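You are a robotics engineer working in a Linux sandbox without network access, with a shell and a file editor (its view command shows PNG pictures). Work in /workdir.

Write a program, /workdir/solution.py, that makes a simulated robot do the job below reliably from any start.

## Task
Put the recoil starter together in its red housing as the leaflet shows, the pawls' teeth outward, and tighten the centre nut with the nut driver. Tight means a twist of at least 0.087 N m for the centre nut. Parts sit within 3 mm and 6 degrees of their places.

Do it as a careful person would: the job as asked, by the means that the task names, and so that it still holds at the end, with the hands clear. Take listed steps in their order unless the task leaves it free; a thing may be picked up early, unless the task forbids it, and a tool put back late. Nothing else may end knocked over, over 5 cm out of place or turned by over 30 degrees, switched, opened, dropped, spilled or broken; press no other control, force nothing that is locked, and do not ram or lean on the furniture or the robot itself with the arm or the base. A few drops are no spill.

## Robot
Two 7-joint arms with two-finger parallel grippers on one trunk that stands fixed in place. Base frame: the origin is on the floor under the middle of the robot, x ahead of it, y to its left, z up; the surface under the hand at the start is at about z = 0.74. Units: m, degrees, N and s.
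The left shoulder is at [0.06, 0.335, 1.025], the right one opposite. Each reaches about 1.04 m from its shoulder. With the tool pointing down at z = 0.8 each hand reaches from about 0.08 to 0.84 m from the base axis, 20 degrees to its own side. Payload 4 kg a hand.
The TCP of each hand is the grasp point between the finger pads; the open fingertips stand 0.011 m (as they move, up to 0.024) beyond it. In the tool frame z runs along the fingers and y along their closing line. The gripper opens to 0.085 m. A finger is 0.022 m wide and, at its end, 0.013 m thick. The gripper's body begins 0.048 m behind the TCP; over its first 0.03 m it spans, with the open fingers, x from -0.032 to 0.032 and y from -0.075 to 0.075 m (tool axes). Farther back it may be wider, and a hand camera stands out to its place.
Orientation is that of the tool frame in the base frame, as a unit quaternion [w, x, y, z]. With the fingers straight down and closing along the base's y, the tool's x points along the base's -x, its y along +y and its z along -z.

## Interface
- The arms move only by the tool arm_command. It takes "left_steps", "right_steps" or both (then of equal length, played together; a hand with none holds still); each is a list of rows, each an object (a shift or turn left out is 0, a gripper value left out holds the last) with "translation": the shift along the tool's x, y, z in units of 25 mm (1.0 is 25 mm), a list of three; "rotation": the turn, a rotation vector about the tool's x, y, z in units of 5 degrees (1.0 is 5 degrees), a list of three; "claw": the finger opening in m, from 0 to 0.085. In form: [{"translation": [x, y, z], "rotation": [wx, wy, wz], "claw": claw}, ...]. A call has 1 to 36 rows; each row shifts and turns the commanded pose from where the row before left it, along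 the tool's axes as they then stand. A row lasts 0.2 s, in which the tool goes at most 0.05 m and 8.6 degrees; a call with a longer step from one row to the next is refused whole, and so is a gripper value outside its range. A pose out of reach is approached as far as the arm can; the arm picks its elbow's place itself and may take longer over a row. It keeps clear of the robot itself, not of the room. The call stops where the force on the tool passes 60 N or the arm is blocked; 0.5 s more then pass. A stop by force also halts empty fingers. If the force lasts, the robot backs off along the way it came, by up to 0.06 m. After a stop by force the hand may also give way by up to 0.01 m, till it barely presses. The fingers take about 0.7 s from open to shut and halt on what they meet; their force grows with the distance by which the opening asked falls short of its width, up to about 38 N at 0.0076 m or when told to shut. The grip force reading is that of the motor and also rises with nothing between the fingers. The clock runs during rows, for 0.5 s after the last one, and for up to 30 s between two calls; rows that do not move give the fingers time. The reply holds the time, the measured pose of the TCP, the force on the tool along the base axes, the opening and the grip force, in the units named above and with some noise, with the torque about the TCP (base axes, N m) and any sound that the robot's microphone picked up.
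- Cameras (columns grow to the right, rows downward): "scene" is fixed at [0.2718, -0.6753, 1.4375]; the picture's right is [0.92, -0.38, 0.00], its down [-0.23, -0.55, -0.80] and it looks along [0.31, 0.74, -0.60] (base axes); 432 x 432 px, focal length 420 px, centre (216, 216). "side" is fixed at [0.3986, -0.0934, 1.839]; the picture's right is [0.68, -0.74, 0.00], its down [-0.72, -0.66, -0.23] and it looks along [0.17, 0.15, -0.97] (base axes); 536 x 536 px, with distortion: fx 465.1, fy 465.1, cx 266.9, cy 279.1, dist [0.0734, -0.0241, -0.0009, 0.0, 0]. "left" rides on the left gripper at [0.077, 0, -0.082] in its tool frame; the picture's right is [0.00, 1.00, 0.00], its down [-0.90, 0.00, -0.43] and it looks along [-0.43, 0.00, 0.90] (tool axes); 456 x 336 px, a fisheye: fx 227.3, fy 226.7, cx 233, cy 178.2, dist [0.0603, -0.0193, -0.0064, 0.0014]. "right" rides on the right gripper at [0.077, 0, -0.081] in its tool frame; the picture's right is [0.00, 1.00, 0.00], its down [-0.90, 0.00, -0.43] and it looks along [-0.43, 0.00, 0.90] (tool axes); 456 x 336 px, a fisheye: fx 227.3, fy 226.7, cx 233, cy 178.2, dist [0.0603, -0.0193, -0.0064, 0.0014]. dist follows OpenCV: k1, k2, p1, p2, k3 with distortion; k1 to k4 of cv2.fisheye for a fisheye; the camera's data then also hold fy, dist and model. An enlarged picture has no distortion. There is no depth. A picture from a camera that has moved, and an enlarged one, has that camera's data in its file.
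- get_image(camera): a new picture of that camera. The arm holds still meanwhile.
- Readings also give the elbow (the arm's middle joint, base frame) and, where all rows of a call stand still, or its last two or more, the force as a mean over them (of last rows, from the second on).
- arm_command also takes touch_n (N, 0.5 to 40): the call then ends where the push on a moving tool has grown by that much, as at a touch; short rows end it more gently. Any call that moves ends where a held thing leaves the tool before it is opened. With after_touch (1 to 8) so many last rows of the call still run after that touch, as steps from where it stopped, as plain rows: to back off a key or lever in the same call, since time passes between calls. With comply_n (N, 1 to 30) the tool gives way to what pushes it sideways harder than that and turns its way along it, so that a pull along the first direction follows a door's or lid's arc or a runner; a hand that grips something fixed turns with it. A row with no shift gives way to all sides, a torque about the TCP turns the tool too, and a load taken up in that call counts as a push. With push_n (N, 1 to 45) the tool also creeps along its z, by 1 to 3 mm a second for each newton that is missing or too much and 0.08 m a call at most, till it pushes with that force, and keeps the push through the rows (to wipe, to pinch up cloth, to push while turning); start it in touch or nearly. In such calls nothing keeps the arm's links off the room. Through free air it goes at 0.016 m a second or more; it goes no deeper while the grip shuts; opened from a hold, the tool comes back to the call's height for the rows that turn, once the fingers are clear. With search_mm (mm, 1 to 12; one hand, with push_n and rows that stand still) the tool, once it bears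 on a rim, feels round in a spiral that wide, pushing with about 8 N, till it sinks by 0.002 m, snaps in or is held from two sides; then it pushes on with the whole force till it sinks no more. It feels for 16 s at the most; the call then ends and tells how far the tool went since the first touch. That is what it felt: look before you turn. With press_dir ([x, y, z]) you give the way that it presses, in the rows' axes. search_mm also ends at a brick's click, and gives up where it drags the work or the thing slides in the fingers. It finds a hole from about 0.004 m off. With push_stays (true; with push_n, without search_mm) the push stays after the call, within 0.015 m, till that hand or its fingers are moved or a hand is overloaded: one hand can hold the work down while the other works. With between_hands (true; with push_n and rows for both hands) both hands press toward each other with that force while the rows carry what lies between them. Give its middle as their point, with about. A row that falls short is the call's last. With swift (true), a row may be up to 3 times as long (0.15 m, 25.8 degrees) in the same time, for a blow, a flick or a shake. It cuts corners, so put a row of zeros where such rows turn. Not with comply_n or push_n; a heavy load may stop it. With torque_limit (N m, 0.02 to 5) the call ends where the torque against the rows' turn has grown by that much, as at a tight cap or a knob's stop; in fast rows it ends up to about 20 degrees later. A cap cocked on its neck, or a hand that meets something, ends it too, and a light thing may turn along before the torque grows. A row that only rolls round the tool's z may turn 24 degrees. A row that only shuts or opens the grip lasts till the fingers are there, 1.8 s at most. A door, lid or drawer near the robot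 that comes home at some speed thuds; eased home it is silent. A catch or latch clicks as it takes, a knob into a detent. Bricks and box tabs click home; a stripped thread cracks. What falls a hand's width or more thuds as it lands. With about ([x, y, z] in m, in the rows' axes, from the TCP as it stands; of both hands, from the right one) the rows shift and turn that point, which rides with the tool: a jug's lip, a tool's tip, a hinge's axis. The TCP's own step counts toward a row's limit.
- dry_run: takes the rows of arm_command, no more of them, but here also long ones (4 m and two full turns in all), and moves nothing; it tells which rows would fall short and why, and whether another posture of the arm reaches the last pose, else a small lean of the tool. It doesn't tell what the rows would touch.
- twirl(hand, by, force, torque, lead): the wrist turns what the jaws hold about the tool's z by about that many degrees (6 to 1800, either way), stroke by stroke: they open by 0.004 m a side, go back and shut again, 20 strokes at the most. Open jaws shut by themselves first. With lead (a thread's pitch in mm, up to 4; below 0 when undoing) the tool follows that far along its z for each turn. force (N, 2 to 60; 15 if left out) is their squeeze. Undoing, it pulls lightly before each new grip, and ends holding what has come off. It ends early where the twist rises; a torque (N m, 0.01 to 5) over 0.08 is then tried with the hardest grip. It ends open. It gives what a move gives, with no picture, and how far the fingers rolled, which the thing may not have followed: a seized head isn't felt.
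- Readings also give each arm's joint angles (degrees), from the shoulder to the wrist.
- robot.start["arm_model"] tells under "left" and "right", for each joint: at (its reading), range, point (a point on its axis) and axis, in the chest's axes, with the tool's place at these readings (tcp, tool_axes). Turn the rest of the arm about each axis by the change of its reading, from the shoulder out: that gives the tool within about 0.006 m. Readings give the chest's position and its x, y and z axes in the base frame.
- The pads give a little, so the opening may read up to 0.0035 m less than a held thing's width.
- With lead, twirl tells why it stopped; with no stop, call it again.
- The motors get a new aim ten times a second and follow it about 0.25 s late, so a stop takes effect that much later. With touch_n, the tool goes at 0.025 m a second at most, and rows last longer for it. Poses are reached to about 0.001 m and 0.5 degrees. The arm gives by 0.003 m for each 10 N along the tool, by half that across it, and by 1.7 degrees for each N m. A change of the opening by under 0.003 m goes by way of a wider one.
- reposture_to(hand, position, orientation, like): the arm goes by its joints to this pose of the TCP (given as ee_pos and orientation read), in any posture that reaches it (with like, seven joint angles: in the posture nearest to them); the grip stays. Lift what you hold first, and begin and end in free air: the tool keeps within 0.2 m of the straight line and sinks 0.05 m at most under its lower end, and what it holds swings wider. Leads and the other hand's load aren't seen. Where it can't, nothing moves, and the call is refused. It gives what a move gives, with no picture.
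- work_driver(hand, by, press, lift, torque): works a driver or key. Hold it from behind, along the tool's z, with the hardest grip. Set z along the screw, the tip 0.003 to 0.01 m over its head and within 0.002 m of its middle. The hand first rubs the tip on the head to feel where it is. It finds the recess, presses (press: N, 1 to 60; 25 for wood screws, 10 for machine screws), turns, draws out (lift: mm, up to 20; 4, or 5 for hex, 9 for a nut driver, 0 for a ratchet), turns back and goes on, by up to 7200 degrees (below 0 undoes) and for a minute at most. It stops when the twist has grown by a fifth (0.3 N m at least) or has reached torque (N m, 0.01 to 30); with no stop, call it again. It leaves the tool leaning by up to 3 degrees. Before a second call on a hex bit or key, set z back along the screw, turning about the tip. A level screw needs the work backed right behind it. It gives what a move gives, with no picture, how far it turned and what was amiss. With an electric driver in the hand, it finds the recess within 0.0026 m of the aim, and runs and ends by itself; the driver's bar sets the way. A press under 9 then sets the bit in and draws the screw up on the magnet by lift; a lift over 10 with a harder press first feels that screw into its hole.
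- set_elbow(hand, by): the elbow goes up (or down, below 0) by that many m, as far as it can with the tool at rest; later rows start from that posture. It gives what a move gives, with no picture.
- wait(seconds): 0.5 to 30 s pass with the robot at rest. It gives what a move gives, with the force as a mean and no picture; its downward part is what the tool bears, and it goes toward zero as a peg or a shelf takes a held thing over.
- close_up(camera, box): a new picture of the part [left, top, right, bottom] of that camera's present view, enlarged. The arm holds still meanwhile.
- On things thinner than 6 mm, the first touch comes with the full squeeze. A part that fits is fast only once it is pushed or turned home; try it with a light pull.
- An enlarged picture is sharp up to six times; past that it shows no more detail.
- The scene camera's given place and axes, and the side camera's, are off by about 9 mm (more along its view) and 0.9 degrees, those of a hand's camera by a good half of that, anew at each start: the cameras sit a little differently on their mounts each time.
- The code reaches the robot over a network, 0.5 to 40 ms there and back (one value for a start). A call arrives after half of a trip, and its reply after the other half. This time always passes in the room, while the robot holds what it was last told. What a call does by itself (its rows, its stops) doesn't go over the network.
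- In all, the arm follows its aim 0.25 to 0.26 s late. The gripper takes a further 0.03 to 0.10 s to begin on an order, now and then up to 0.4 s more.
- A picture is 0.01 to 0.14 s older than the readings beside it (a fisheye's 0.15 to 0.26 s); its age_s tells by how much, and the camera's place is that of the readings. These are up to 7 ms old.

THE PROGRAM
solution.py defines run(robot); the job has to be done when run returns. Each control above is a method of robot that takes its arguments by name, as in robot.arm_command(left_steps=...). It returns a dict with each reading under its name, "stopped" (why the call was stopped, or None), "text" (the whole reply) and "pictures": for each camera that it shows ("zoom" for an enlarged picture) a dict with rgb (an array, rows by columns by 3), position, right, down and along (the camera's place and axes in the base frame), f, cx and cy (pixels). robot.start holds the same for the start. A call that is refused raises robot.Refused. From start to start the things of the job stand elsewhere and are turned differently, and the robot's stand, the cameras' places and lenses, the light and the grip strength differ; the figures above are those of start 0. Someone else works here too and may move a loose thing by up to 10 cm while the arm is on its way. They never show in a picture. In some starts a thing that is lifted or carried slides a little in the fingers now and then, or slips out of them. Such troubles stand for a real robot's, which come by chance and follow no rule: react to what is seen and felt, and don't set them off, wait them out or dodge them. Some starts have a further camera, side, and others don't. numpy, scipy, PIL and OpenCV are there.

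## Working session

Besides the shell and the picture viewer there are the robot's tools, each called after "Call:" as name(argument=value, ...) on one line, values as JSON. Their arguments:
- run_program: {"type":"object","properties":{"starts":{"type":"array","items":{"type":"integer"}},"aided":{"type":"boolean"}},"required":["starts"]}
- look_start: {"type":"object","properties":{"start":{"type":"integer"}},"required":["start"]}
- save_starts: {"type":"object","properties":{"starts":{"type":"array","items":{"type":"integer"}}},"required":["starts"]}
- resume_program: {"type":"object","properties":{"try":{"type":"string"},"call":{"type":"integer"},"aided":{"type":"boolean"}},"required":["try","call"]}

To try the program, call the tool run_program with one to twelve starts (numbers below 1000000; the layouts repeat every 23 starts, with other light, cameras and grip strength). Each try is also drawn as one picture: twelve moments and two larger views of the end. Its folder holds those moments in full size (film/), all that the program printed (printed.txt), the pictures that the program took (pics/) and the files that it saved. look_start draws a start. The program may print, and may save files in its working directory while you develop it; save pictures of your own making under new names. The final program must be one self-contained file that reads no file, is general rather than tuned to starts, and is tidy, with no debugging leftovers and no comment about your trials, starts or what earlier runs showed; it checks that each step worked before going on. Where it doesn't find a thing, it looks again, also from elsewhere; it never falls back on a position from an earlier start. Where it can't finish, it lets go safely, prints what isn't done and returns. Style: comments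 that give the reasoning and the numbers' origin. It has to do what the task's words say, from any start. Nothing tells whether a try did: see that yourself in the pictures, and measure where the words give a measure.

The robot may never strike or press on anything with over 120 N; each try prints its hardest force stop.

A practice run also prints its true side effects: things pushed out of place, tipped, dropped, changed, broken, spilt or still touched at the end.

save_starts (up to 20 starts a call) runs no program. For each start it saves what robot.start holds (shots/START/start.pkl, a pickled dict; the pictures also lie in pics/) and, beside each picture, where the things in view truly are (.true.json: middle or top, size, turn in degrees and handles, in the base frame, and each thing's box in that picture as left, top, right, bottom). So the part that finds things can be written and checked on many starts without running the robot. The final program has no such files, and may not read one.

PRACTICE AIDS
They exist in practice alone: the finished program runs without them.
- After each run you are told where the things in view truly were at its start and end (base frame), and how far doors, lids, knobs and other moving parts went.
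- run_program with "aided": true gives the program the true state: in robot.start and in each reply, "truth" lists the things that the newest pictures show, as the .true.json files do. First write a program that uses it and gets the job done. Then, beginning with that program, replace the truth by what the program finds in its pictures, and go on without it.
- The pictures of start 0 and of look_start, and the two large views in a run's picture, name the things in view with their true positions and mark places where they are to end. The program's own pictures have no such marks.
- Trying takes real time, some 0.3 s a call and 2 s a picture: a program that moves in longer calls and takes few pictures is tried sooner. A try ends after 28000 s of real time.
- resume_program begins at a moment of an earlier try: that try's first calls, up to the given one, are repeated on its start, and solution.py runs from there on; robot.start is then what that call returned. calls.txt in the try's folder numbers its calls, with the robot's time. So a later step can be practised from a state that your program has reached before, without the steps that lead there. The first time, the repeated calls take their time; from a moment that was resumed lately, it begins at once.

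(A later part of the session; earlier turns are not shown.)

```bash
cd /workdir; ls runs | tail -8; wc -l src/*.py
```

```text
054_start14
055_start14
056_start14
057_start14
058_start16
058_start17
059_start18
059_start19
   107 src/a_head.py
   299 src/b_shapes.py
   288 src/c_view.py
   253 src/d_hand.py
   231 src/e_bench.py
   200 src/f_plan.py
   583 src/g_job.py
   389 src/h_driver.py
  2350 total
```

```bash
cd /workdir; ls runs/059_start18; grep -v '^ ' runs/059_start18/printed.txt | head -60; echo; wc -l runs/059_start18/log.txt
```

```text
calls.txt
film
film.png
kept_474.pkl
kept_495.pkl
kept_514.pkl
log.txt
look_190.pkl
look_213.pkl
look_249.pkl
look_268.pkl
look_294.pkl
look_320.pkl
look_345.pkl
look_369.pkl
look_387.pkl
look_57.pkl
look_62.pkl
look_67.pkl
look_72.pkl
look_76.pkl
look_80.pkl
look_85.pkl
look_90.pkl
look_94.pkl
pics
printed.txt
solution.py
state_130.pkl
state_155.pkl
state_175.pkl
state_208.pkl
state_21.pkl
state_289.pkl
state_315.pkl
state_340.pkl
state_364.pkl
state_425.pkl
state_440.pkl
state_535.pkl
state_555.pkl
state_559.pkl
state_94.pkl
survey_244.pkl
survey_52.pkl
[183] Trying again, as the right hand stopped in row 9 (right hand): the held thing left the tool; the commanded pose is now the measured one.
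[249] Trying again, as the pawl was not where it was thought to be.
[405] Trying again, as the fingers lost the nut: the grip shut on nothing.
[559] The starter is assembled and its nut is tight.

190 runs/059_start18/log.txt
```

```bash
cd /workdir; cat src/a_head.py src/d_hand.py
```

```text
"""Assembles the recoil starter as its leaflet shows and tightens the centre nut.

1. Both hand cameras are calibrated on the housing's vent slots, which also places the housing.
2. The table is surveyed, and whatever lies in the housing is taken out.
3. In the leaflet's order each part is measured, slid clear or stood upright if need be, picked up, measured
   again in the fingers, fitted by touch and then looked at in its seat.
4. The nut is run down finger-tight. One hand then takes the nut driver by its neck, after moving it nearer if
   need be, and tightens the nut stroke by stroke while the other hand's camera watches the socket. The driver
   goes back where it lay.

A step that fails is begun afresh: the hands are emptied, and what has been moved or has slipped is sought anew.

Lengths are in metres and angles in degrees; poses are 4 x 4 matrices in the base frame. The sizes of the
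parts and of the gripper were measured in calibrated close-ups.
"""
import functools
import itertools
import math

import cv2
import numpy as np
from scipy.optimize import least_squares
from scipy.spatial import cKDTree
from scipy.spatial.transform import Rotation

MM = 0.001
X, Y, Z = np.eye(3)
DOWN = np.diag([-1.0, 1.0, -1.0])     # fingers down, closing along y, camera on the robot's side


class Trouble(Exception):
    """A step has failed in a way that a fresh look and another try may mend."""


class GiveUp(Exception):
    """The job cannot be finished."""


# ---------------------------------------------------------------------------------------------- geometry

def unit(v):
    return v / (np.linalg.norm(v, axis=-1, keepdims=True) + 1e-12)


def turn(axis, degrees):
    return Rotation.from_rotvec(unit(np.asarray(axis, float)) * math.radians(degrees)).as_matrix()


def swing(a, b):
    """The shortest rotation that takes direction a to direction b."""
    axis = np.cross(a, b)
    if np.linalg.norm(axis) < 1e-9:
        axis = np.cross(a, X if abs(a[0]) < 0.9 else Y)
    return turn(axis, angle(a, b))


def angle(a, b):
    return math.degrees(math.atan2(np.linalg.norm(np.cross(a, b)), np.dot(a, b)))


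def heading(v):
    return math.degrees(math.atan2(v[1], v[0]))


def wrap(degrees, period=360.0):
    return (degrees + period / 2) % period - period / 2


def rotvec(R):
    return Rotation.from_matrix(R).as_rotvec(degrees=True)


def frame(R=np.eye(3), p=(0, 0, 0)):
    T = np.eye(4)
    T[:3, :3], T[:3, 3] = R, p
    return T


def level(p, yaw=0.0):
    return frame(turn(Z, yaw), p)


def inv(T):
    return frame(T[:3, :3].T, -T[:3, :3].T @ T[:3, 3])


def apply(T, points):
    return np.asarray(points) @ T[:3, :3].T + T[:3, 3]


def shifted(T, by):
    return frame(T[:3, :3], T[:3, 3] + by)


def turned(T, R, about):
    return frame(R @ T[:3, :3], about + R @ (T[:3, 3] - about))


def blend(A, B, s):
    R = Rotation.from_rotvec(s * rotvec(B[:3, :3] @ A[:3, :3].T), degrees=True).as_matrix()
    return frame(R @ A[:3, :3], A[:3, 3] + s * (B[:3, 3] - A[:3, 3]))


def flat_distance(a, b):
    return math.hypot(a[0] - b[0], a[1] - b[1])


# ------------------------------------------------------------------------------------------------- hands

WRIST_TO_TCP = 0.31
UPPER_ARM, FOREARM = 0.421, 0.314
ARM_REACH = 0.727       # shoulder to wrist, leaving the elbow bent by some 17 degrees
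# A hand's roll counts from where its camera faces the shoulder and grows as the camera swings inward.
# The last joint ends near 0 and 350, so all work keeps to this range and never crosses its ends.
ROLL_RANGE = (10, 325)
POSTURE = [0, 20, -30, 85, 10, 80, 140]      # joint angles with the elbow up and the wrist unwound
ROW_SHIFT, ROW_TURN = 0.04, 8.0
STILL_ROWS = 3          # a picture matches the readings only once the arm has stood for this long


class Link:
    """The robot and its latest readings."""

    def __init__(self, robot):
        self.robot, self.readings = robot, robot.start

    def call(self, control, **arguments):
        try:
            reply = getattr(self.robot, control)(**arguments)
        except self.robot.Refused as refusal:
            raise Trouble(f'{control} was refused: {refusal}') from None
        if 'left_ee_pos' in reply:
            self.readings = reply
        return reply


def camera_axes(picture):
    u, _, v = np.linalg.svd(np.array([picture['right'], picture['down'], picture['along']], float).T)
    return u @ v


def rows_between(poses):
    steps = [inv(a) @ b for a, b in zip(poses, poses[1:])]
    return [{'translation': (step[:3, 3] / 0.025).tolist(), 'rotation': (rotvec(step[:3, :3]) / 5).tolist()}
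            for step in steps]


class Hand:
    def __init__(self, link, side):
        start = link.readings
        self.link, self.side, self.sign = link, side, 1 if side == 'left' else -1
        self.shoulder = np.array(start['chest position']) + start['arm_model'][side]['point'][1]
        self.aim = self.pose                    # the commanded pose, from which the rows count
        self.grip = None                        # how it holds a part, while it does
        self.astray = False                     # whether the arm has run into a joint's end or the like
        self.lens = start['pictures'][side]
        axes = camera_axes(self.lens)
        self.camera_turn = self.aim[:3, :3].T @ axes
        # The camera's true pose, relative to the TCP and the reported camera axes. Calibration corrects it.
        self.mount = frame(p=axes.T @ (self.lens['position'] - self.aim[:3, 3]))

    @property
    def pose(self):
        w, x, y, z = self.link.readings[self.side + '_orientation']
        return frame(Rotation.from_quat([x, y, z, w]).as_matrix(), self.link.readings[self.side + '_ee_pos'])

    @property
    def opening(self):
        return self.link.readings[self.side + '_grip_width']

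    @property
    def joints(self):
        return self.link.readings[self.side + '_joint angles']

    @property
    def is_flipped(self):
        """Whether the shoulder has swung over backward, as it can when the wrist passes close to it."""
        return self.joints[1] < 0 and abs(self.joints[0]) > 90

    # ---- what the arm can do

    def outward(self, point):
        return unit((point - self.shoulder) * (1, 1, 0))

    def arm(self, T):
        """The line from the shoulder to the wrist."""
        return T[:3, 3] - WRIST_TO_TCP * T[:3, 2] - self.shoulder

    def bearing(self, T):
        return heading(self.arm(T))

    def roll(self, T):
        upright = swing(T[:3, 2], -Z) @ T[:3, :3]
        return (self.sign * (heading(-upright[:, 0]) - self.bearing(T)) + 15) % 360 - 15

    def orientation(self, point, roll, lean=0.0):
        """The tool's axes for working at a point, with the fingers leaning away from the shoulder."""
        out = self.outward(point)
        return turn(np.cross(out, Z), lean) @ turn(Z, heading(out) + self.sign * roll) @ DOWN

    def reaches(self, T):
        arm = self.arm(T)
        length = np.linalg.norm(arm)
        if not 0.3 < length < ARM_REACH or not ROLL_RANGE[0] <= self.roll(T) <= ROLL_RANGE[1]:
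            return False
        dip = math.acos((FOREARM ** 2 + length ** 2 - UPPER_ARM ** 2) / (2 * FOREARM * length))
        forearm = turn(np.cross(Z, arm), 0.6 * math.degrees(dip)) @ arm      # the elbow is up and somewhat out
        return angle(forearm, T[:3, 2]) < 108       # the wrist bends by 117 degrees at most

    # ---- moving

    def path(self, start, end, shift=ROW_SHIFT, turn_by=ROW_TURN):
        """Poses from start to end that roll the way round which the last joint allows."""
        yaws = [self.bearing(T) + self.sign * self.roll(T) for T in (start, end)]
        leans = [frame(swing(-Z, T[:3, 2]), T[:3, 3]) for T in (start, end)]
        turning = abs(yaws[1] - yaws[0]) + np.linalg.norm(rotvec(leans[0][:3, :3].T @ leans[1][:3, :3]))
        n = max(1, math.ceil(np.linalg.norm(end[:3, 3] - start[:3, 3]) / shift), math.ceil(turning / turn_by))
        return [blend(*leans, s) @ frame(turn(Z, yaws[0] + s * (yaws[1] - yaws[0])) @ DOWN)
                for s in np.arange(1, n + 1) / n]

    def rows(self, waypoints, shift=ROW_SHIFT, turn_by=ROW_TURN):
        poses = [self.aim]
        for waypoint in waypoints:
            if np.abs(waypoint - poses[-1]).max() > 1e-6 or waypoint is waypoints[-1]:
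                poses += self.path(poses[-1], waypoint, shift, turn_by)
        return rows_between(poses)

    def command(self, rows, **options):
        return self.link.call('arm_command', **{self.side + '_steps': rows}, **options)

    def follow(self, poses, **options):
        """Steps from pose to pose while in touch with the work. Returns why it stopped early, or None."""
        stopped = self.command(rows_between([self.pose, *poses]), **options)['stopped']
        self.aim = self.pose
        return stopped

    def move(self, *waypoints, opening=None, still=0, shift=ROW_SHIFT, touch=None, within=8 * MM):
        """Goes through the waypoints. With touch (N) it tells whether a touch ended the move early."""
        rows = self.rows(waypoints, shift) + [{} for _ in range(still)]
        if opening is not None:
            rows[0]['claw'] = float(np.clip(opening, 0, 0.085))
        for i in range(0, len(rows), 36):
            stopped = self.command(rows[i:i + 36], **({'touch_n': touch} if touch else {}))['stopped']
            if stopped:
                self.aim = self.pose
                if touch and 'as much as was asked' in stopped:
                    return True
                raise Trouble(f'the {self.side} hand {stopped}')
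        miss = inv(waypoints[-1]) @ self.pose
        if np.linalg.norm(miss[:3, 3]) > within or np.linalg.norm(rotvec(miss[:3, :3])) > 5:
            log('short', self.link.readings['text'][:600], self.link.readings[self.side + '_joint angles'], waypoints[-1].round(3).tolist())
            self.aim, self.astray = self.pose, True
            raise Trouble(f'the {self.side} hand fell short')
        # The readings scatter by 0.5 mm round the commanded pose; a part of the difference is real drift.
        self.aim = blend(waypoints[-1], self.pose, 0.3)
        return False

    def nudge(self, by, touch=None, shift=4 * MM):
        """A short straight move. Counted from the measured pose, it takes out the joints' backlash."""
        return self.move(shifted(self.aim, by), touch=touch, shift=shift)

    def unwind(self, T):
        """Goes to a pose in free air by the joints, and so into the usual posture."""
        x, y, z, w = Rotation.from_matrix(T[:3, :3]).as_quat().tolist()
        self.link.call('reposture_to', hand=self.side, position=T[:3, 3].tolist(), orientation=[w, x, y, z], like=POSTURE)
        self.aim, self.astray = self.pose, False

    def ease_wrist(self):
        """Rolls the last joint a third of the way back to the middle of its range."""
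        roll = -self.sign * self.joints[6] / 3      # the arms are mirror images
        self.follow([self.pose @ frame(turn(Z, roll * k / 4)) for k in range(1, 5)])

    def set_opening(self, opening):
        self.command([{'claw': float(np.clip(opening, 0, 0.085))}])

    # ---- looking

    def camera(self, T):
        return frame(T[:3, :3] @ self.camera_turn, T[:3, 3]) @ self.mount

    def viewpoint(self, point, distance, roll, aside=0.0, slant=18.0, lean=0):
        """A pose that shows a point slant degrees off the tool's axis, where the fingers don't cover it."""
        eye = self.camera(np.eye(4))[:3, 3]
        sight = unit(np.array([-math.tan(math.radians(slant)), math.tan(math.radians(aside)), 1]))
        for leaning, rolled in itertools.product(range(lean, 50, 3), (roll, roll + 10, roll + 20)):
            R = self.orientation(point, rolled, leaning)
            T = frame(R, point - R @ (eye + distance * sight))
            if self.reaches(T):
                return T
        return None

    def look(self, point, radius=None):
        """A picture from the hand's camera: all of it, or enlarged to some radius round a point."""
        if radius is None:
            picture = self.link.call('get_image', camera=self.side)['pictures'][self.side]
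        else:
            wide = View(self.lens, self.camera(self.pose))
            size = np.array(wide.rgb.shape[1::-1])
            half = wide.focal[0] * math.atan(radius / np.linalg.norm(point - wide.eye))
            half = float(np.clip(half, size[0] / 12, size[1] / 2))      # sharp up to six times
            middle = np.clip(wide.project(point), half, size - half)
            box = [round(v) for v in (*(middle - half), *(middle + half))]
            picture = self.link.call('close_up', camera=self.side, box=box)['pictures']['zoom']
        reported = frame(camera_axes(picture), self.pose[:3, 3])
        view = View(picture, reported @ self.mount)
        view.reported, view.target, view.radius = reported, point, radius
        return view


def slot_pixels(view, middle):
    """Where a view shows the middles of the housing's slots, their angles round the post, and its foot."""
    image, places = view.plan(middle, 0.1, 0.4 * MM)
    r, g, _ = channels(image)
    around = cv2.morphologyEx(r - g, cv2.MORPH_CLOSE, np.ones((23, 23), np.uint8))
    centres = []
    for blob in blobs((r - g < 0.5 * around) & (around > 12)):
        width, length = np.sqrt(12 * np.abs(np.linalg.eigvalsh(np.cov(places[blob][:, :2].T))))
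        if 3.5 * MM < width < 7 * MM and 25 * MM < length < 31 * MM:        # a whole slot is 5 x 28 mm
            centres.append(places[blob].mean(0))
    if len(centres) < 9:
        return None
    centres = np.array(centres)
    circle = least_squares(lambda c: np.linalg.norm(centres[:, :2] - c[:2], axis=1) - c[2],
                           [*middle[:2], SLOT_RADIUS], loss='soft_l1', f_scale=MM, x_scale=MM)
    centres = centres[np.abs(circle.fun) < 1.5 * MM]
    if len(centres) < 9 or abs(circle.x[2] - SLOT_RADIUS) > 6 * MM:
        return None
    spokes = centres[:, :2] - circle.x[:2]
    return view.project(centres), np.arctan2(spokes[:, 1], spokes[:, 0]), np.r_[circle.x[:2], middle[2]]


def calibrate(sightings):
    """Fits the hands' camera mounts and the slot circle to (hand, view, pixels, angles, foot) sightings.

    Returns the circle's middle, the heading of one slot, and the typical miss in pixels."""
    hands = list(dict.fromkeys(hand for hand, *_ in sightings))
    phase = np.angle(np.exp(18j * np.concatenate([s[3] for s in sightings])).mean()) / 18
    pitch = math.radians(20)

    def mount(hand, x):
        change = x[4 + 6 * hands.index(hand):][:6]
        return hand.mount @ frame(Rotation.from_rotvec(change[3:]).as_matrix(), change[:3])

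    def misses(x):
        result = []
        for hand, view, uv, angles, _ in sightings:
            a = np.round((angles - phase) / pitch) * pitch + x[3]
            view.pose = view.reported @ mount(hand, x)
            view.eye = view.pose[:3, 3]
            result.append(view.project(x[:3] + SLOT_RADIUS * np.c_[np.cos(a), np.sin(a), 0 * a]) - uv)
        return np.concatenate(result).ravel()

    start = np.r_[np.mean([s[4] for s in sightings], axis=0), phase, np.zeros(6 * len(hands))]
    best = least_squares(misses, start, loss='soft_l1', f_scale=0.3, x_scale=MM).x
    miss = np.median(np.abs(misses(best)))
    for hand in hands:
        hand.mount = mount(hand, best)
    return best[:3], math.degrees(best[3]), miss
```

```bash
cd /workdir; sed -n 1,330p src/g_job.py
```

```text
# --------------------------------------------------------------------------------------- moving and finding

# The agreement that confirms a part. True ones gave from 0.52 (the nut on its side) to 0.96.
CONFIRMED = {NUT: 0.48, PAWL: 0.6, SPRING: 0.58}
CONFIRMED_OTHERWISE = 0.62


class Workshop:
    """Both hands at the bench: getting about, and finding and measuring things."""

    def __init__(self, robot):
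        self.link = Link(robot)
        self.hands = [Hand(self.link, 'right'), Hand(self.link, 'left')]       # the one over the table comes first
        self.bench = None
        self.wide_views, self.tiles = [], []

    # ---- getting about

    def parking(self, hand):
        point = np.array([0.42, hand.sign * 0.5, 1.05])
        return frame(hand.orientation(point, 40), point)

    def at_height(self, hand, tool, height):
        """A pose raised or lowered till the lowest point of the hand and its load is at a height above the table."""
        points = box_corners(gripper_boxes(0.02))
        if hand.grip:
            points = np.vstack([points, hand.grip.load])
        return shifted(tool, Z * (self.bench.table + height - apply(tool, points)[:, 2].min()))

    def raised(self, hand, tool):
        """A pose lifted, if need be, till the hand and its load clear everything on the table."""
        return max(tool, self.at_height(hand, tool, TRAVEL_HEIGHT), key=lambda T: T[2, 3]) if self.bench else tool

    def low_way(self, hand, tool):
        """Poses that carry a part to above a place, as low as is safe: from higher up it could bounce off the table."""
        load = hand.grip.load
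        boxes = np.vstack([gripper_boxes(hand.grip.width), np.c_[load.min(0), load.max(0)].ravel()])
        skins = np.vstack([thing.skin() for thing in self.bench.things])

        def least_height(T):
            near = skins[np.linalg.norm((skins - T[:3, 3])[:, :2], axis=1) < 0.25]
            for height in np.arange(CARRY_HEIGHT, TRAVEL_HEIGHT, 0.01):
                if box_distance(apply(inv(self.at_height(hand, T, height)), near), boxes).min(initial=1) > ROW_SHIFT / 2:
                    return height
            return TRAVEL_HEIGHT

        poses = [hand.aim, *hand.path(hand.aim, tool)]
        heights = [least_height(T) for T in poses]
        # The arm cuts corners, so it climbs a row early and sinks a row late.
        return [self.at_height(hand, T, max(heights[max(i - 1, 0):i + 2])) for i, T in enumerate(poses)]

    def park(self, hand):
        hand.move(self.raised(hand, hand.aim), self.parking(hand))

    def straighten(self, hand):
        """Brings an arm back into its usual posture. It starts high up, as the tool may sink by 5 cm on the way."""
        above = self.raised(hand, hand.aim)
        retreat = 0.025 * (Z - hand.outward(above[:3, 3]))
        hand.follow(hand.path(hand.aim, above) + [shifted(above, k * retreat) for k in (1, 2, 3)])
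        hand.unwind(self.parking(hand))

    def travel(self, hand, tool, **options):
        """Up, across and down to a pose, once the other hand is out of the way."""
        if hand is not self.hands[0]:
            self.park(self.hands[0])
            self.hands.reverse()
        if hand.is_flipped and not hand.grip:
            log('flipped', hand.joints)
            self.straighten(hand)
        way = self.low_way(hand, tool) if hand.grip else [self.raised(hand, hand.aim), self.raised(hand, tool)]
        hand.move(*way, tool, **options)

    def hand_for(self, point):
        if flat_distance(self.hands[0].shoulder, point) < 0.66:
            return self.hands[0]
        return min(self.hands, key=lambda hand: flat_distance(hand.shoulder, point))

    def go_and_look(self, hand, point, radius, distance, roll, **manner):
        tool = hand.viewpoint(point, distance, roll, **manner)
        if tool is None:
            raise Trouble('a place is out of the cameras\' reach')
        self.travel(hand, tool, opening=0.085, still=STILL_ROWS, within=25 * MM)
        return hand.look(point, radius)

    # ---- the housing and the cameras

    def find_housing(self):
        """Roughly the middle of the housing's floor: that of the largest red patch."""
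        floor = 0.74 + SLOT_HEIGHT
        for x, y in ((0.55, 0.05), (0.55, -0.2), (0.55, 0.3), (0.7, 0.05)):
            point = np.array([x, y, floor])
            view = self.go_and_look(self.hand_for(point), point, None, 0.4, 40)
            red = cv2.morphologyEx(is_red(view.rgb).astype(np.uint8), cv2.MORPH_CLOSE, np.ones((5, 5), np.uint8))
            for blob in blobs(red)[:1]:
                middle = view.on_level(pixels(blob), floor + 10 * MM).mean(0)
                if blob.sum() / view.scale(middle) ** 2 > 0.008:        # of its 0.021 square metres
                    return middle - 10 * MM * Z
        raise Trouble('the housing is not in sight')

    def calibrate(self):
        middle, sightings = self.find_housing(), []
        for hand in list(self.hands):
            seen = 0
            # Four good views, rolled and leaning differently, fix a camera's place to about 0.3 mm.
            for roll, lean, distance in ((20, 0, 0.26), (110, 25, 0.25), (200, 0, 0.25), (110, 0, 0.3),
                                         (60, 20, 0.26), (160, 20, 0.26), (20, 20, 0.3), (70, 0, 0.24)):
                view = self.go_and_look(hand, middle, 0.085, distance, roll, lean=lean, slant=20)
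                slots = slot_pixels(view, middle)
                if slots:
                    sightings.append((hand, view, *slots))
                    middle, seen = slots[2], seen + 1
                if seen == 4:
                    break
            else:
                raise Trouble(f'the {hand.side} camera does not show the housing\'s slots')
        middle, slot_heading, miss = calibrate(sightings)
        if miss > 0.8:
            raise Trouble('the cameras do not agree on the housing')
        views = [view for _, view, *_ in sightings]
        poses = [level(middle - SLOT_HEIGHT * Z, slot_heading - 10 + 20 * k) for k in range(18)]
        self.bench = Bench(max(poses, key=lambda T: agreement(HOUSING, T, views, tolerance=0.8 * MM)))

    # ---- the loose things

    def photograph(self, middle, lean):
        """Adds the views from one station: a wide one, and three enlarged tiles from front to back."""
        hand = next(hand for hand in self.hands if (hand.side == 'left') == (middle[1] > 0))
        roll = 90 - hand.sign * heading(hand.outward(middle))       # the picture's long side then lies along x
        view = self.go_and_look(hand, middle, None, 0.4, roll, slant=10, lean=lean)
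        fingertip = apply(hand.pose, (11 * MM, 0.0425, tip_length(0.085)))
        view.rgb, view.radius = view.rgb[:int(view.project(fingertip)[1]) - 4], 0.3       # the fingers are cut off
        self.wide_views.append(view)
        for ahead in (-0.175, 0, 0.175):
            self.tiles.append(hand.look(middle + ahead * X, 0.105))
            self.tiles[-1].radius = 0.115

    def survey(self, lean):
        """Photographs the whole table anew, strip by strip."""
        self.wide_views, self.tiles = [], []
        for y in self.hands[0].sign * np.linspace(0.45, -0.45, 6):
            self.photograph(self.bench.on_post(0) + (0.04, y, 0), lean)

    def close_pair(self, point, radius, roll, distance=0.24):
        hand = self.hand_for(point)
        return [self.go_and_look(hand, point, radius, distance, roll, aside=aside) for aside in (-14, 14)]

    def inspect(self, shape, guess, reach, lost):
        """Measures a part near a guess and enters it on the bench. None if it is not there."""
        needed = CONFIRMED.get(shape, CONFIRMED_OTHERWISE)
        for roll in (15, 110):
            views = self.close_pair(guess, shape.radius + reach, roll)
            score, thing = self.bench.identify(shape, views, guess, reach, lost)
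            log('inspect', shape.name, round(score, 2), thing.centre, shape.rests.index(thing.rest), round(thing.tilt), seen(self, shape), keep_look(self, shape, views, guess, reach, lost))
            if score > needed:
                thing.measured = True
                self.bench.things.append(thing)
                return thing
            if score < 0.7 * needed:        # else glare or a wall may have spoilt this side's view
                break
        return None

    def inspect_driver(self, driver):
        """Measures the driver near where it is thought to lie and enters it on the bench. None if it is not there."""
        guess, yaw, table = driver.centre, heading(driver.pose[:3, 2]), self.bench.table
        views = self.close_pair(guess, DRIVER.radius + 20 * MM, 15, distance=0.3)
        pose = refine(DRIVER, lying_driver(guess, yaw, table), views, 20 * MM, 16)
        score = agreement(DRIVER, pose, views)
        log('inspect driver', round(score, 2), DRIVER.centre(pose), heading(pose[:3, 2]), seen(self, DRIVER))
        if 0.15 < score < 0.6:      # one end may lie on something, which views from across it show best
            hand = self.hand_for(guess)
            roll = (hand.sign * (yaw - heading(hand.outward(guess))) - 15) % 180 + 15
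            views = self.close_pair(guess, DRIVER.radius + 30 * MM, roll, distance=0.3)
            poses = [lying_driver(guess, yaw + a, table, pitch) for a in range(-12, 13, 3) for pitch in range(-40, 41, 5)]
            other_score, other = max(locate(DRIVER, poses, views, 30 * MM, 2.5 * MM, 5), key=lambda result: result[0])
            log('  leaning?', round(other_score, 2), DRIVER.centre(other), other[:3, 2], keep_look(self, DRIVER, views, guess, yaw, True))
            if other_score > score + 0.04:
                score, pose = other_score, other
        if score < 0.45:
            return None
        driver.pose, driver.measured = pose, True
        self.bench.things.append(driver)
        return driver

    def pick_out(self, shape, former, lost):
        """Finds one more thing of a shape in the latest survey, and enters it on the bench."""
        bench, measured = self.bench, [old for old in former if old.shape is shape and old.measured]
        for thing in bench.sightings(shape, self.wide_views if shape.radius > 0.025 else self.tiles, 10, lost):
            if shape is DRIVER and lost:
                thing = self.inspect_driver(thing)
            elif shape in (HOLDER, DRIVER):     # too large for one close view, but plain enough in the tiles
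                thing = bench.confirm(thing, self.tiles)
            elif same := [old for old in measured if flat_distance(old.centre, thing.centre) < 4 * MM]:
                thing = Thing(shape, same[0].pose)
                bench.things.append(thing)
            else:
                thing = self.inspect(shape, thing.centre, (20 if lost else 12) * MM, lost)
            if thing:
                return thing
        return None

    def take_stock(self, lost=None, leans=(0, 15)):
        """Finds all that is not yet fitted. What is missing is sought again with the cameras leaning."""
        bench = self.bench
        former, bench.things = bench.things, [thing for thing in bench.things if thing is bench.housing or thing.seated]
        # The large things go first, as their edges and holes look like the small ones.
        missing = [HOLDER, REEL, PLATE, CASSETTE, DRIVER, BLUE_WASHER, STEEL_WASHER, PAWL, PAWL, SPRING, NUT]
        for thing in bench.things[1:]:
            missing.remove(thing.shape)
        for lean in leans:
            if missing:
                self.survey(lean)
                keep_survey(self)
                bench.add_leaflet(self.wide_views)
                missing = [shape for shape in missing
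                           if not self.pick_out(shape, former, shape is lost or lean != leans[0])]
        log('stock', stock_report(self))
        return True

    def loose(self, shape):
        return [thing for thing in self.bench.things if thing.shape is shape and not thing.seated]

    def find(self, shape):
        """A loose thing of this shape, measured."""
        for leans in ((0, 15), (25, 8)):
            if not self.loose(shape):
                self.take_stock(shape, leans)
        if not self.loose(shape):
            raise GiveUp(f'the {shape.name} is nowhere to be seen')
        return self.measure(self.loose(shape)[0])

    def measure(self, thing):
        """The thing, seen from close by. If it has gone, others may have been moved too, so all is surveyed anew."""
        if thing.measured:
            return thing
        self.bench.things.remove(thing)
        shape = thing.shape
        found = self.inspect_driver(thing) if shape is DRIVER else self.inspect(shape, thing.centre, 25 * MM, True)
        if not found:
            self.take_stock(shape)
            raise Trouble(f'the {shape.name} was not where it was thought to be')
        return found


# ------------------------------------------------------------------------------------------------ assembly

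# The leaflet's order, with the height of each part's underside above the table (mm).
STACK = [(CASSETTE, 16), (BLUE_WASHER, 28), (REEL, 33), (PAWL, 57), (PAWL, 57), (SPRING, 63), (PLATE, 75),
         (STEEL_WASHER, 87)]
# Where a part is tried next if it catches. The closest fit, the pawl's, leaves 0.9 mm to each side.
FEELING = np.vstack([np.zeros((2, 2)), regular(0.9, 4), regular(1.8, 8)]) * MM
THREAD, NUT_DEPTH = 1 * MM, 7 * MM      # the pitch of M6, and how far down the stud the nut meets the washer
FINGER_TIGHT = 0.04                     # N m, under half of the final twist: the tightening is left to the driver
REEL_PLAY = 1.0                         # degrees that the hand turns before the reel follows
SQUEEZE = 11 * MM       # asking for this much less than a part's width gives the full grip, with 3 mm to spare


class Assembly(Workshop):
    """Picking, moving and fitting the parts."""

    def seated(self, shape):
        return [thing for thing in self.bench.things if thing.shape is shape and thing.seated]

    def seats(self, shape, height):
        """The poses in which a part may end."""
        if shape is PAWL:
            reel = self.seated(REEL)[0]
            pockets = [reel.pose @ level((0, 0, 0), yaw) @ level((POCKET_X * MM, 0, REEL.height - POCKET_DEPTH * MM))
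                       for yaw in (0, 180)]
            return [T for T in pockets if all(flat_distance(T[:3, 3], pawl.centre) > 0.02 for pawl in self.seated(PAWL))]
        # The reel's block lies along the board; it is set a little ahead, as the nut will drag it round.
        yaws = (92, 272) if shape is REEL else range(0, 360, 10)
        return [self.bench.housing.pose @ level(Z * height * MM, yaw) for yaw in yaws]

    # ---- one part in one hand

    def descend(self, hand, point, heights, shape):
        """Lowers the open fingers round a part in steps, each of which corrects the backlash of the one before."""
        closing = hand.aim[:3, 1]
        up = (Z - closing[2] * closing) / (1 - closing[2] ** 2)      # along the pads' faces, if the hand leans
        hand.nudge(point + heights[0] * up - hand.pose[:3, 3], shift=20 * MM)
        for height in (*heights[1:], 0, 0, 0):
            step = point + height * up - hand.pose[:3, 3]
            if height == 0 and step[2] > -0.6 * MM and np.linalg.norm(step) < 1.2 * MM:
                return
            if hand.nudge(step, touch=4):
                if hand.pose[2, 3] - point[2] > 2 * MM:
                    raise Trouble(f'a finger met something beside the {shape.name}')
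                hand.nudge(0.5 * MM * Z)
                return

    def pick(self, grip):
        hand, thing, shape = grip.hand, grip.thing, grip.thing.shape
        opening = grip.width + 2 * grip.play
        # From 45 mm up the camera still sees past the fingers, and shows whether the thing has been moved.
        self.travel(hand, shifted(grip.tool, 45 * MM * Z), opening=opening, still=STILL_ROWS)
        view = hand.look(thing.centre, shape.radius + 6 * MM)
        blockers = [(Fingers(opening), hand.pose), *self.bench.blockers(thing.centre, thing)]
        pose = fit(shape, thing.pose, [view], [MM, MM, *LYING[2:5], 2], MM, blockers)
        score = agreement(shape, pose, [view], blockers)
        log('hover', shape.name, round(score, 2), (shape.centre(pose) - thing.centre) * 1000)
        thing.measured = False
        if score < 0.6 * CONFIRMED.get(shape, CONFIRMED_OTHERWISE):
            raise Trouble(f'the {shape.name} is no longer where it was')
        target = grip.tool[:3, 3] + shape.centre(pose) - thing.centre
        thing.pose = pose
        self.bench.mishaps.append(grip.tool)        # till it is seen to hold
        self.descend(hand, target, [np.ptp(thing.skin()[:, 2]) + 8 * MM, 5 * MM], shape)
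        if grip.skims:
            hand.nudge(-3 * MM * Z, touch=2, shift=MM)
        # The pads centre and square the thing; along their faces it stays where it lay.
        error = (target - hand.pose[:3, 3]) @ hand.pose[:3, :3]
        grip.hold = shifted(grip.hold, error * (1, 0, 1))
        hand.set_opening(grip.width - SQUEEZE)
        log('grip', shape.name, error * 1000, round((hand.opening - grip.width) * 1000, 1))
        if not grip.holds() or hand.opening > grip.width + 2 * MM:
            hand.set_opening(opening)
            raise Trouble(f'the fingers did not close on the {shape.name} as planned')
        hand.grip = grip
        self.bench.things.remove(thing)
        self.bench.mishaps.pop()

    def bring(self, grip, height):
        """Holds the part some height over its goal, after a look at how it now sits in the fingers."""
        hand, shape = grip.hand, grip.thing.shape
        above = shifted(grip.goal, height * Z)
        self.travel(hand, above @ inv(grip.hold), still=STILL_ROWS)
        expected = hand.pose @ grip.hold
        view = hand.look(shape.centre(expected), shape.radius + 8 * MM)
        blockers = [(Fingers(grip.width), hand.pose)]
        # A part may slide along the pads or swing about the closing line, but hardly moves otherwise.
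```

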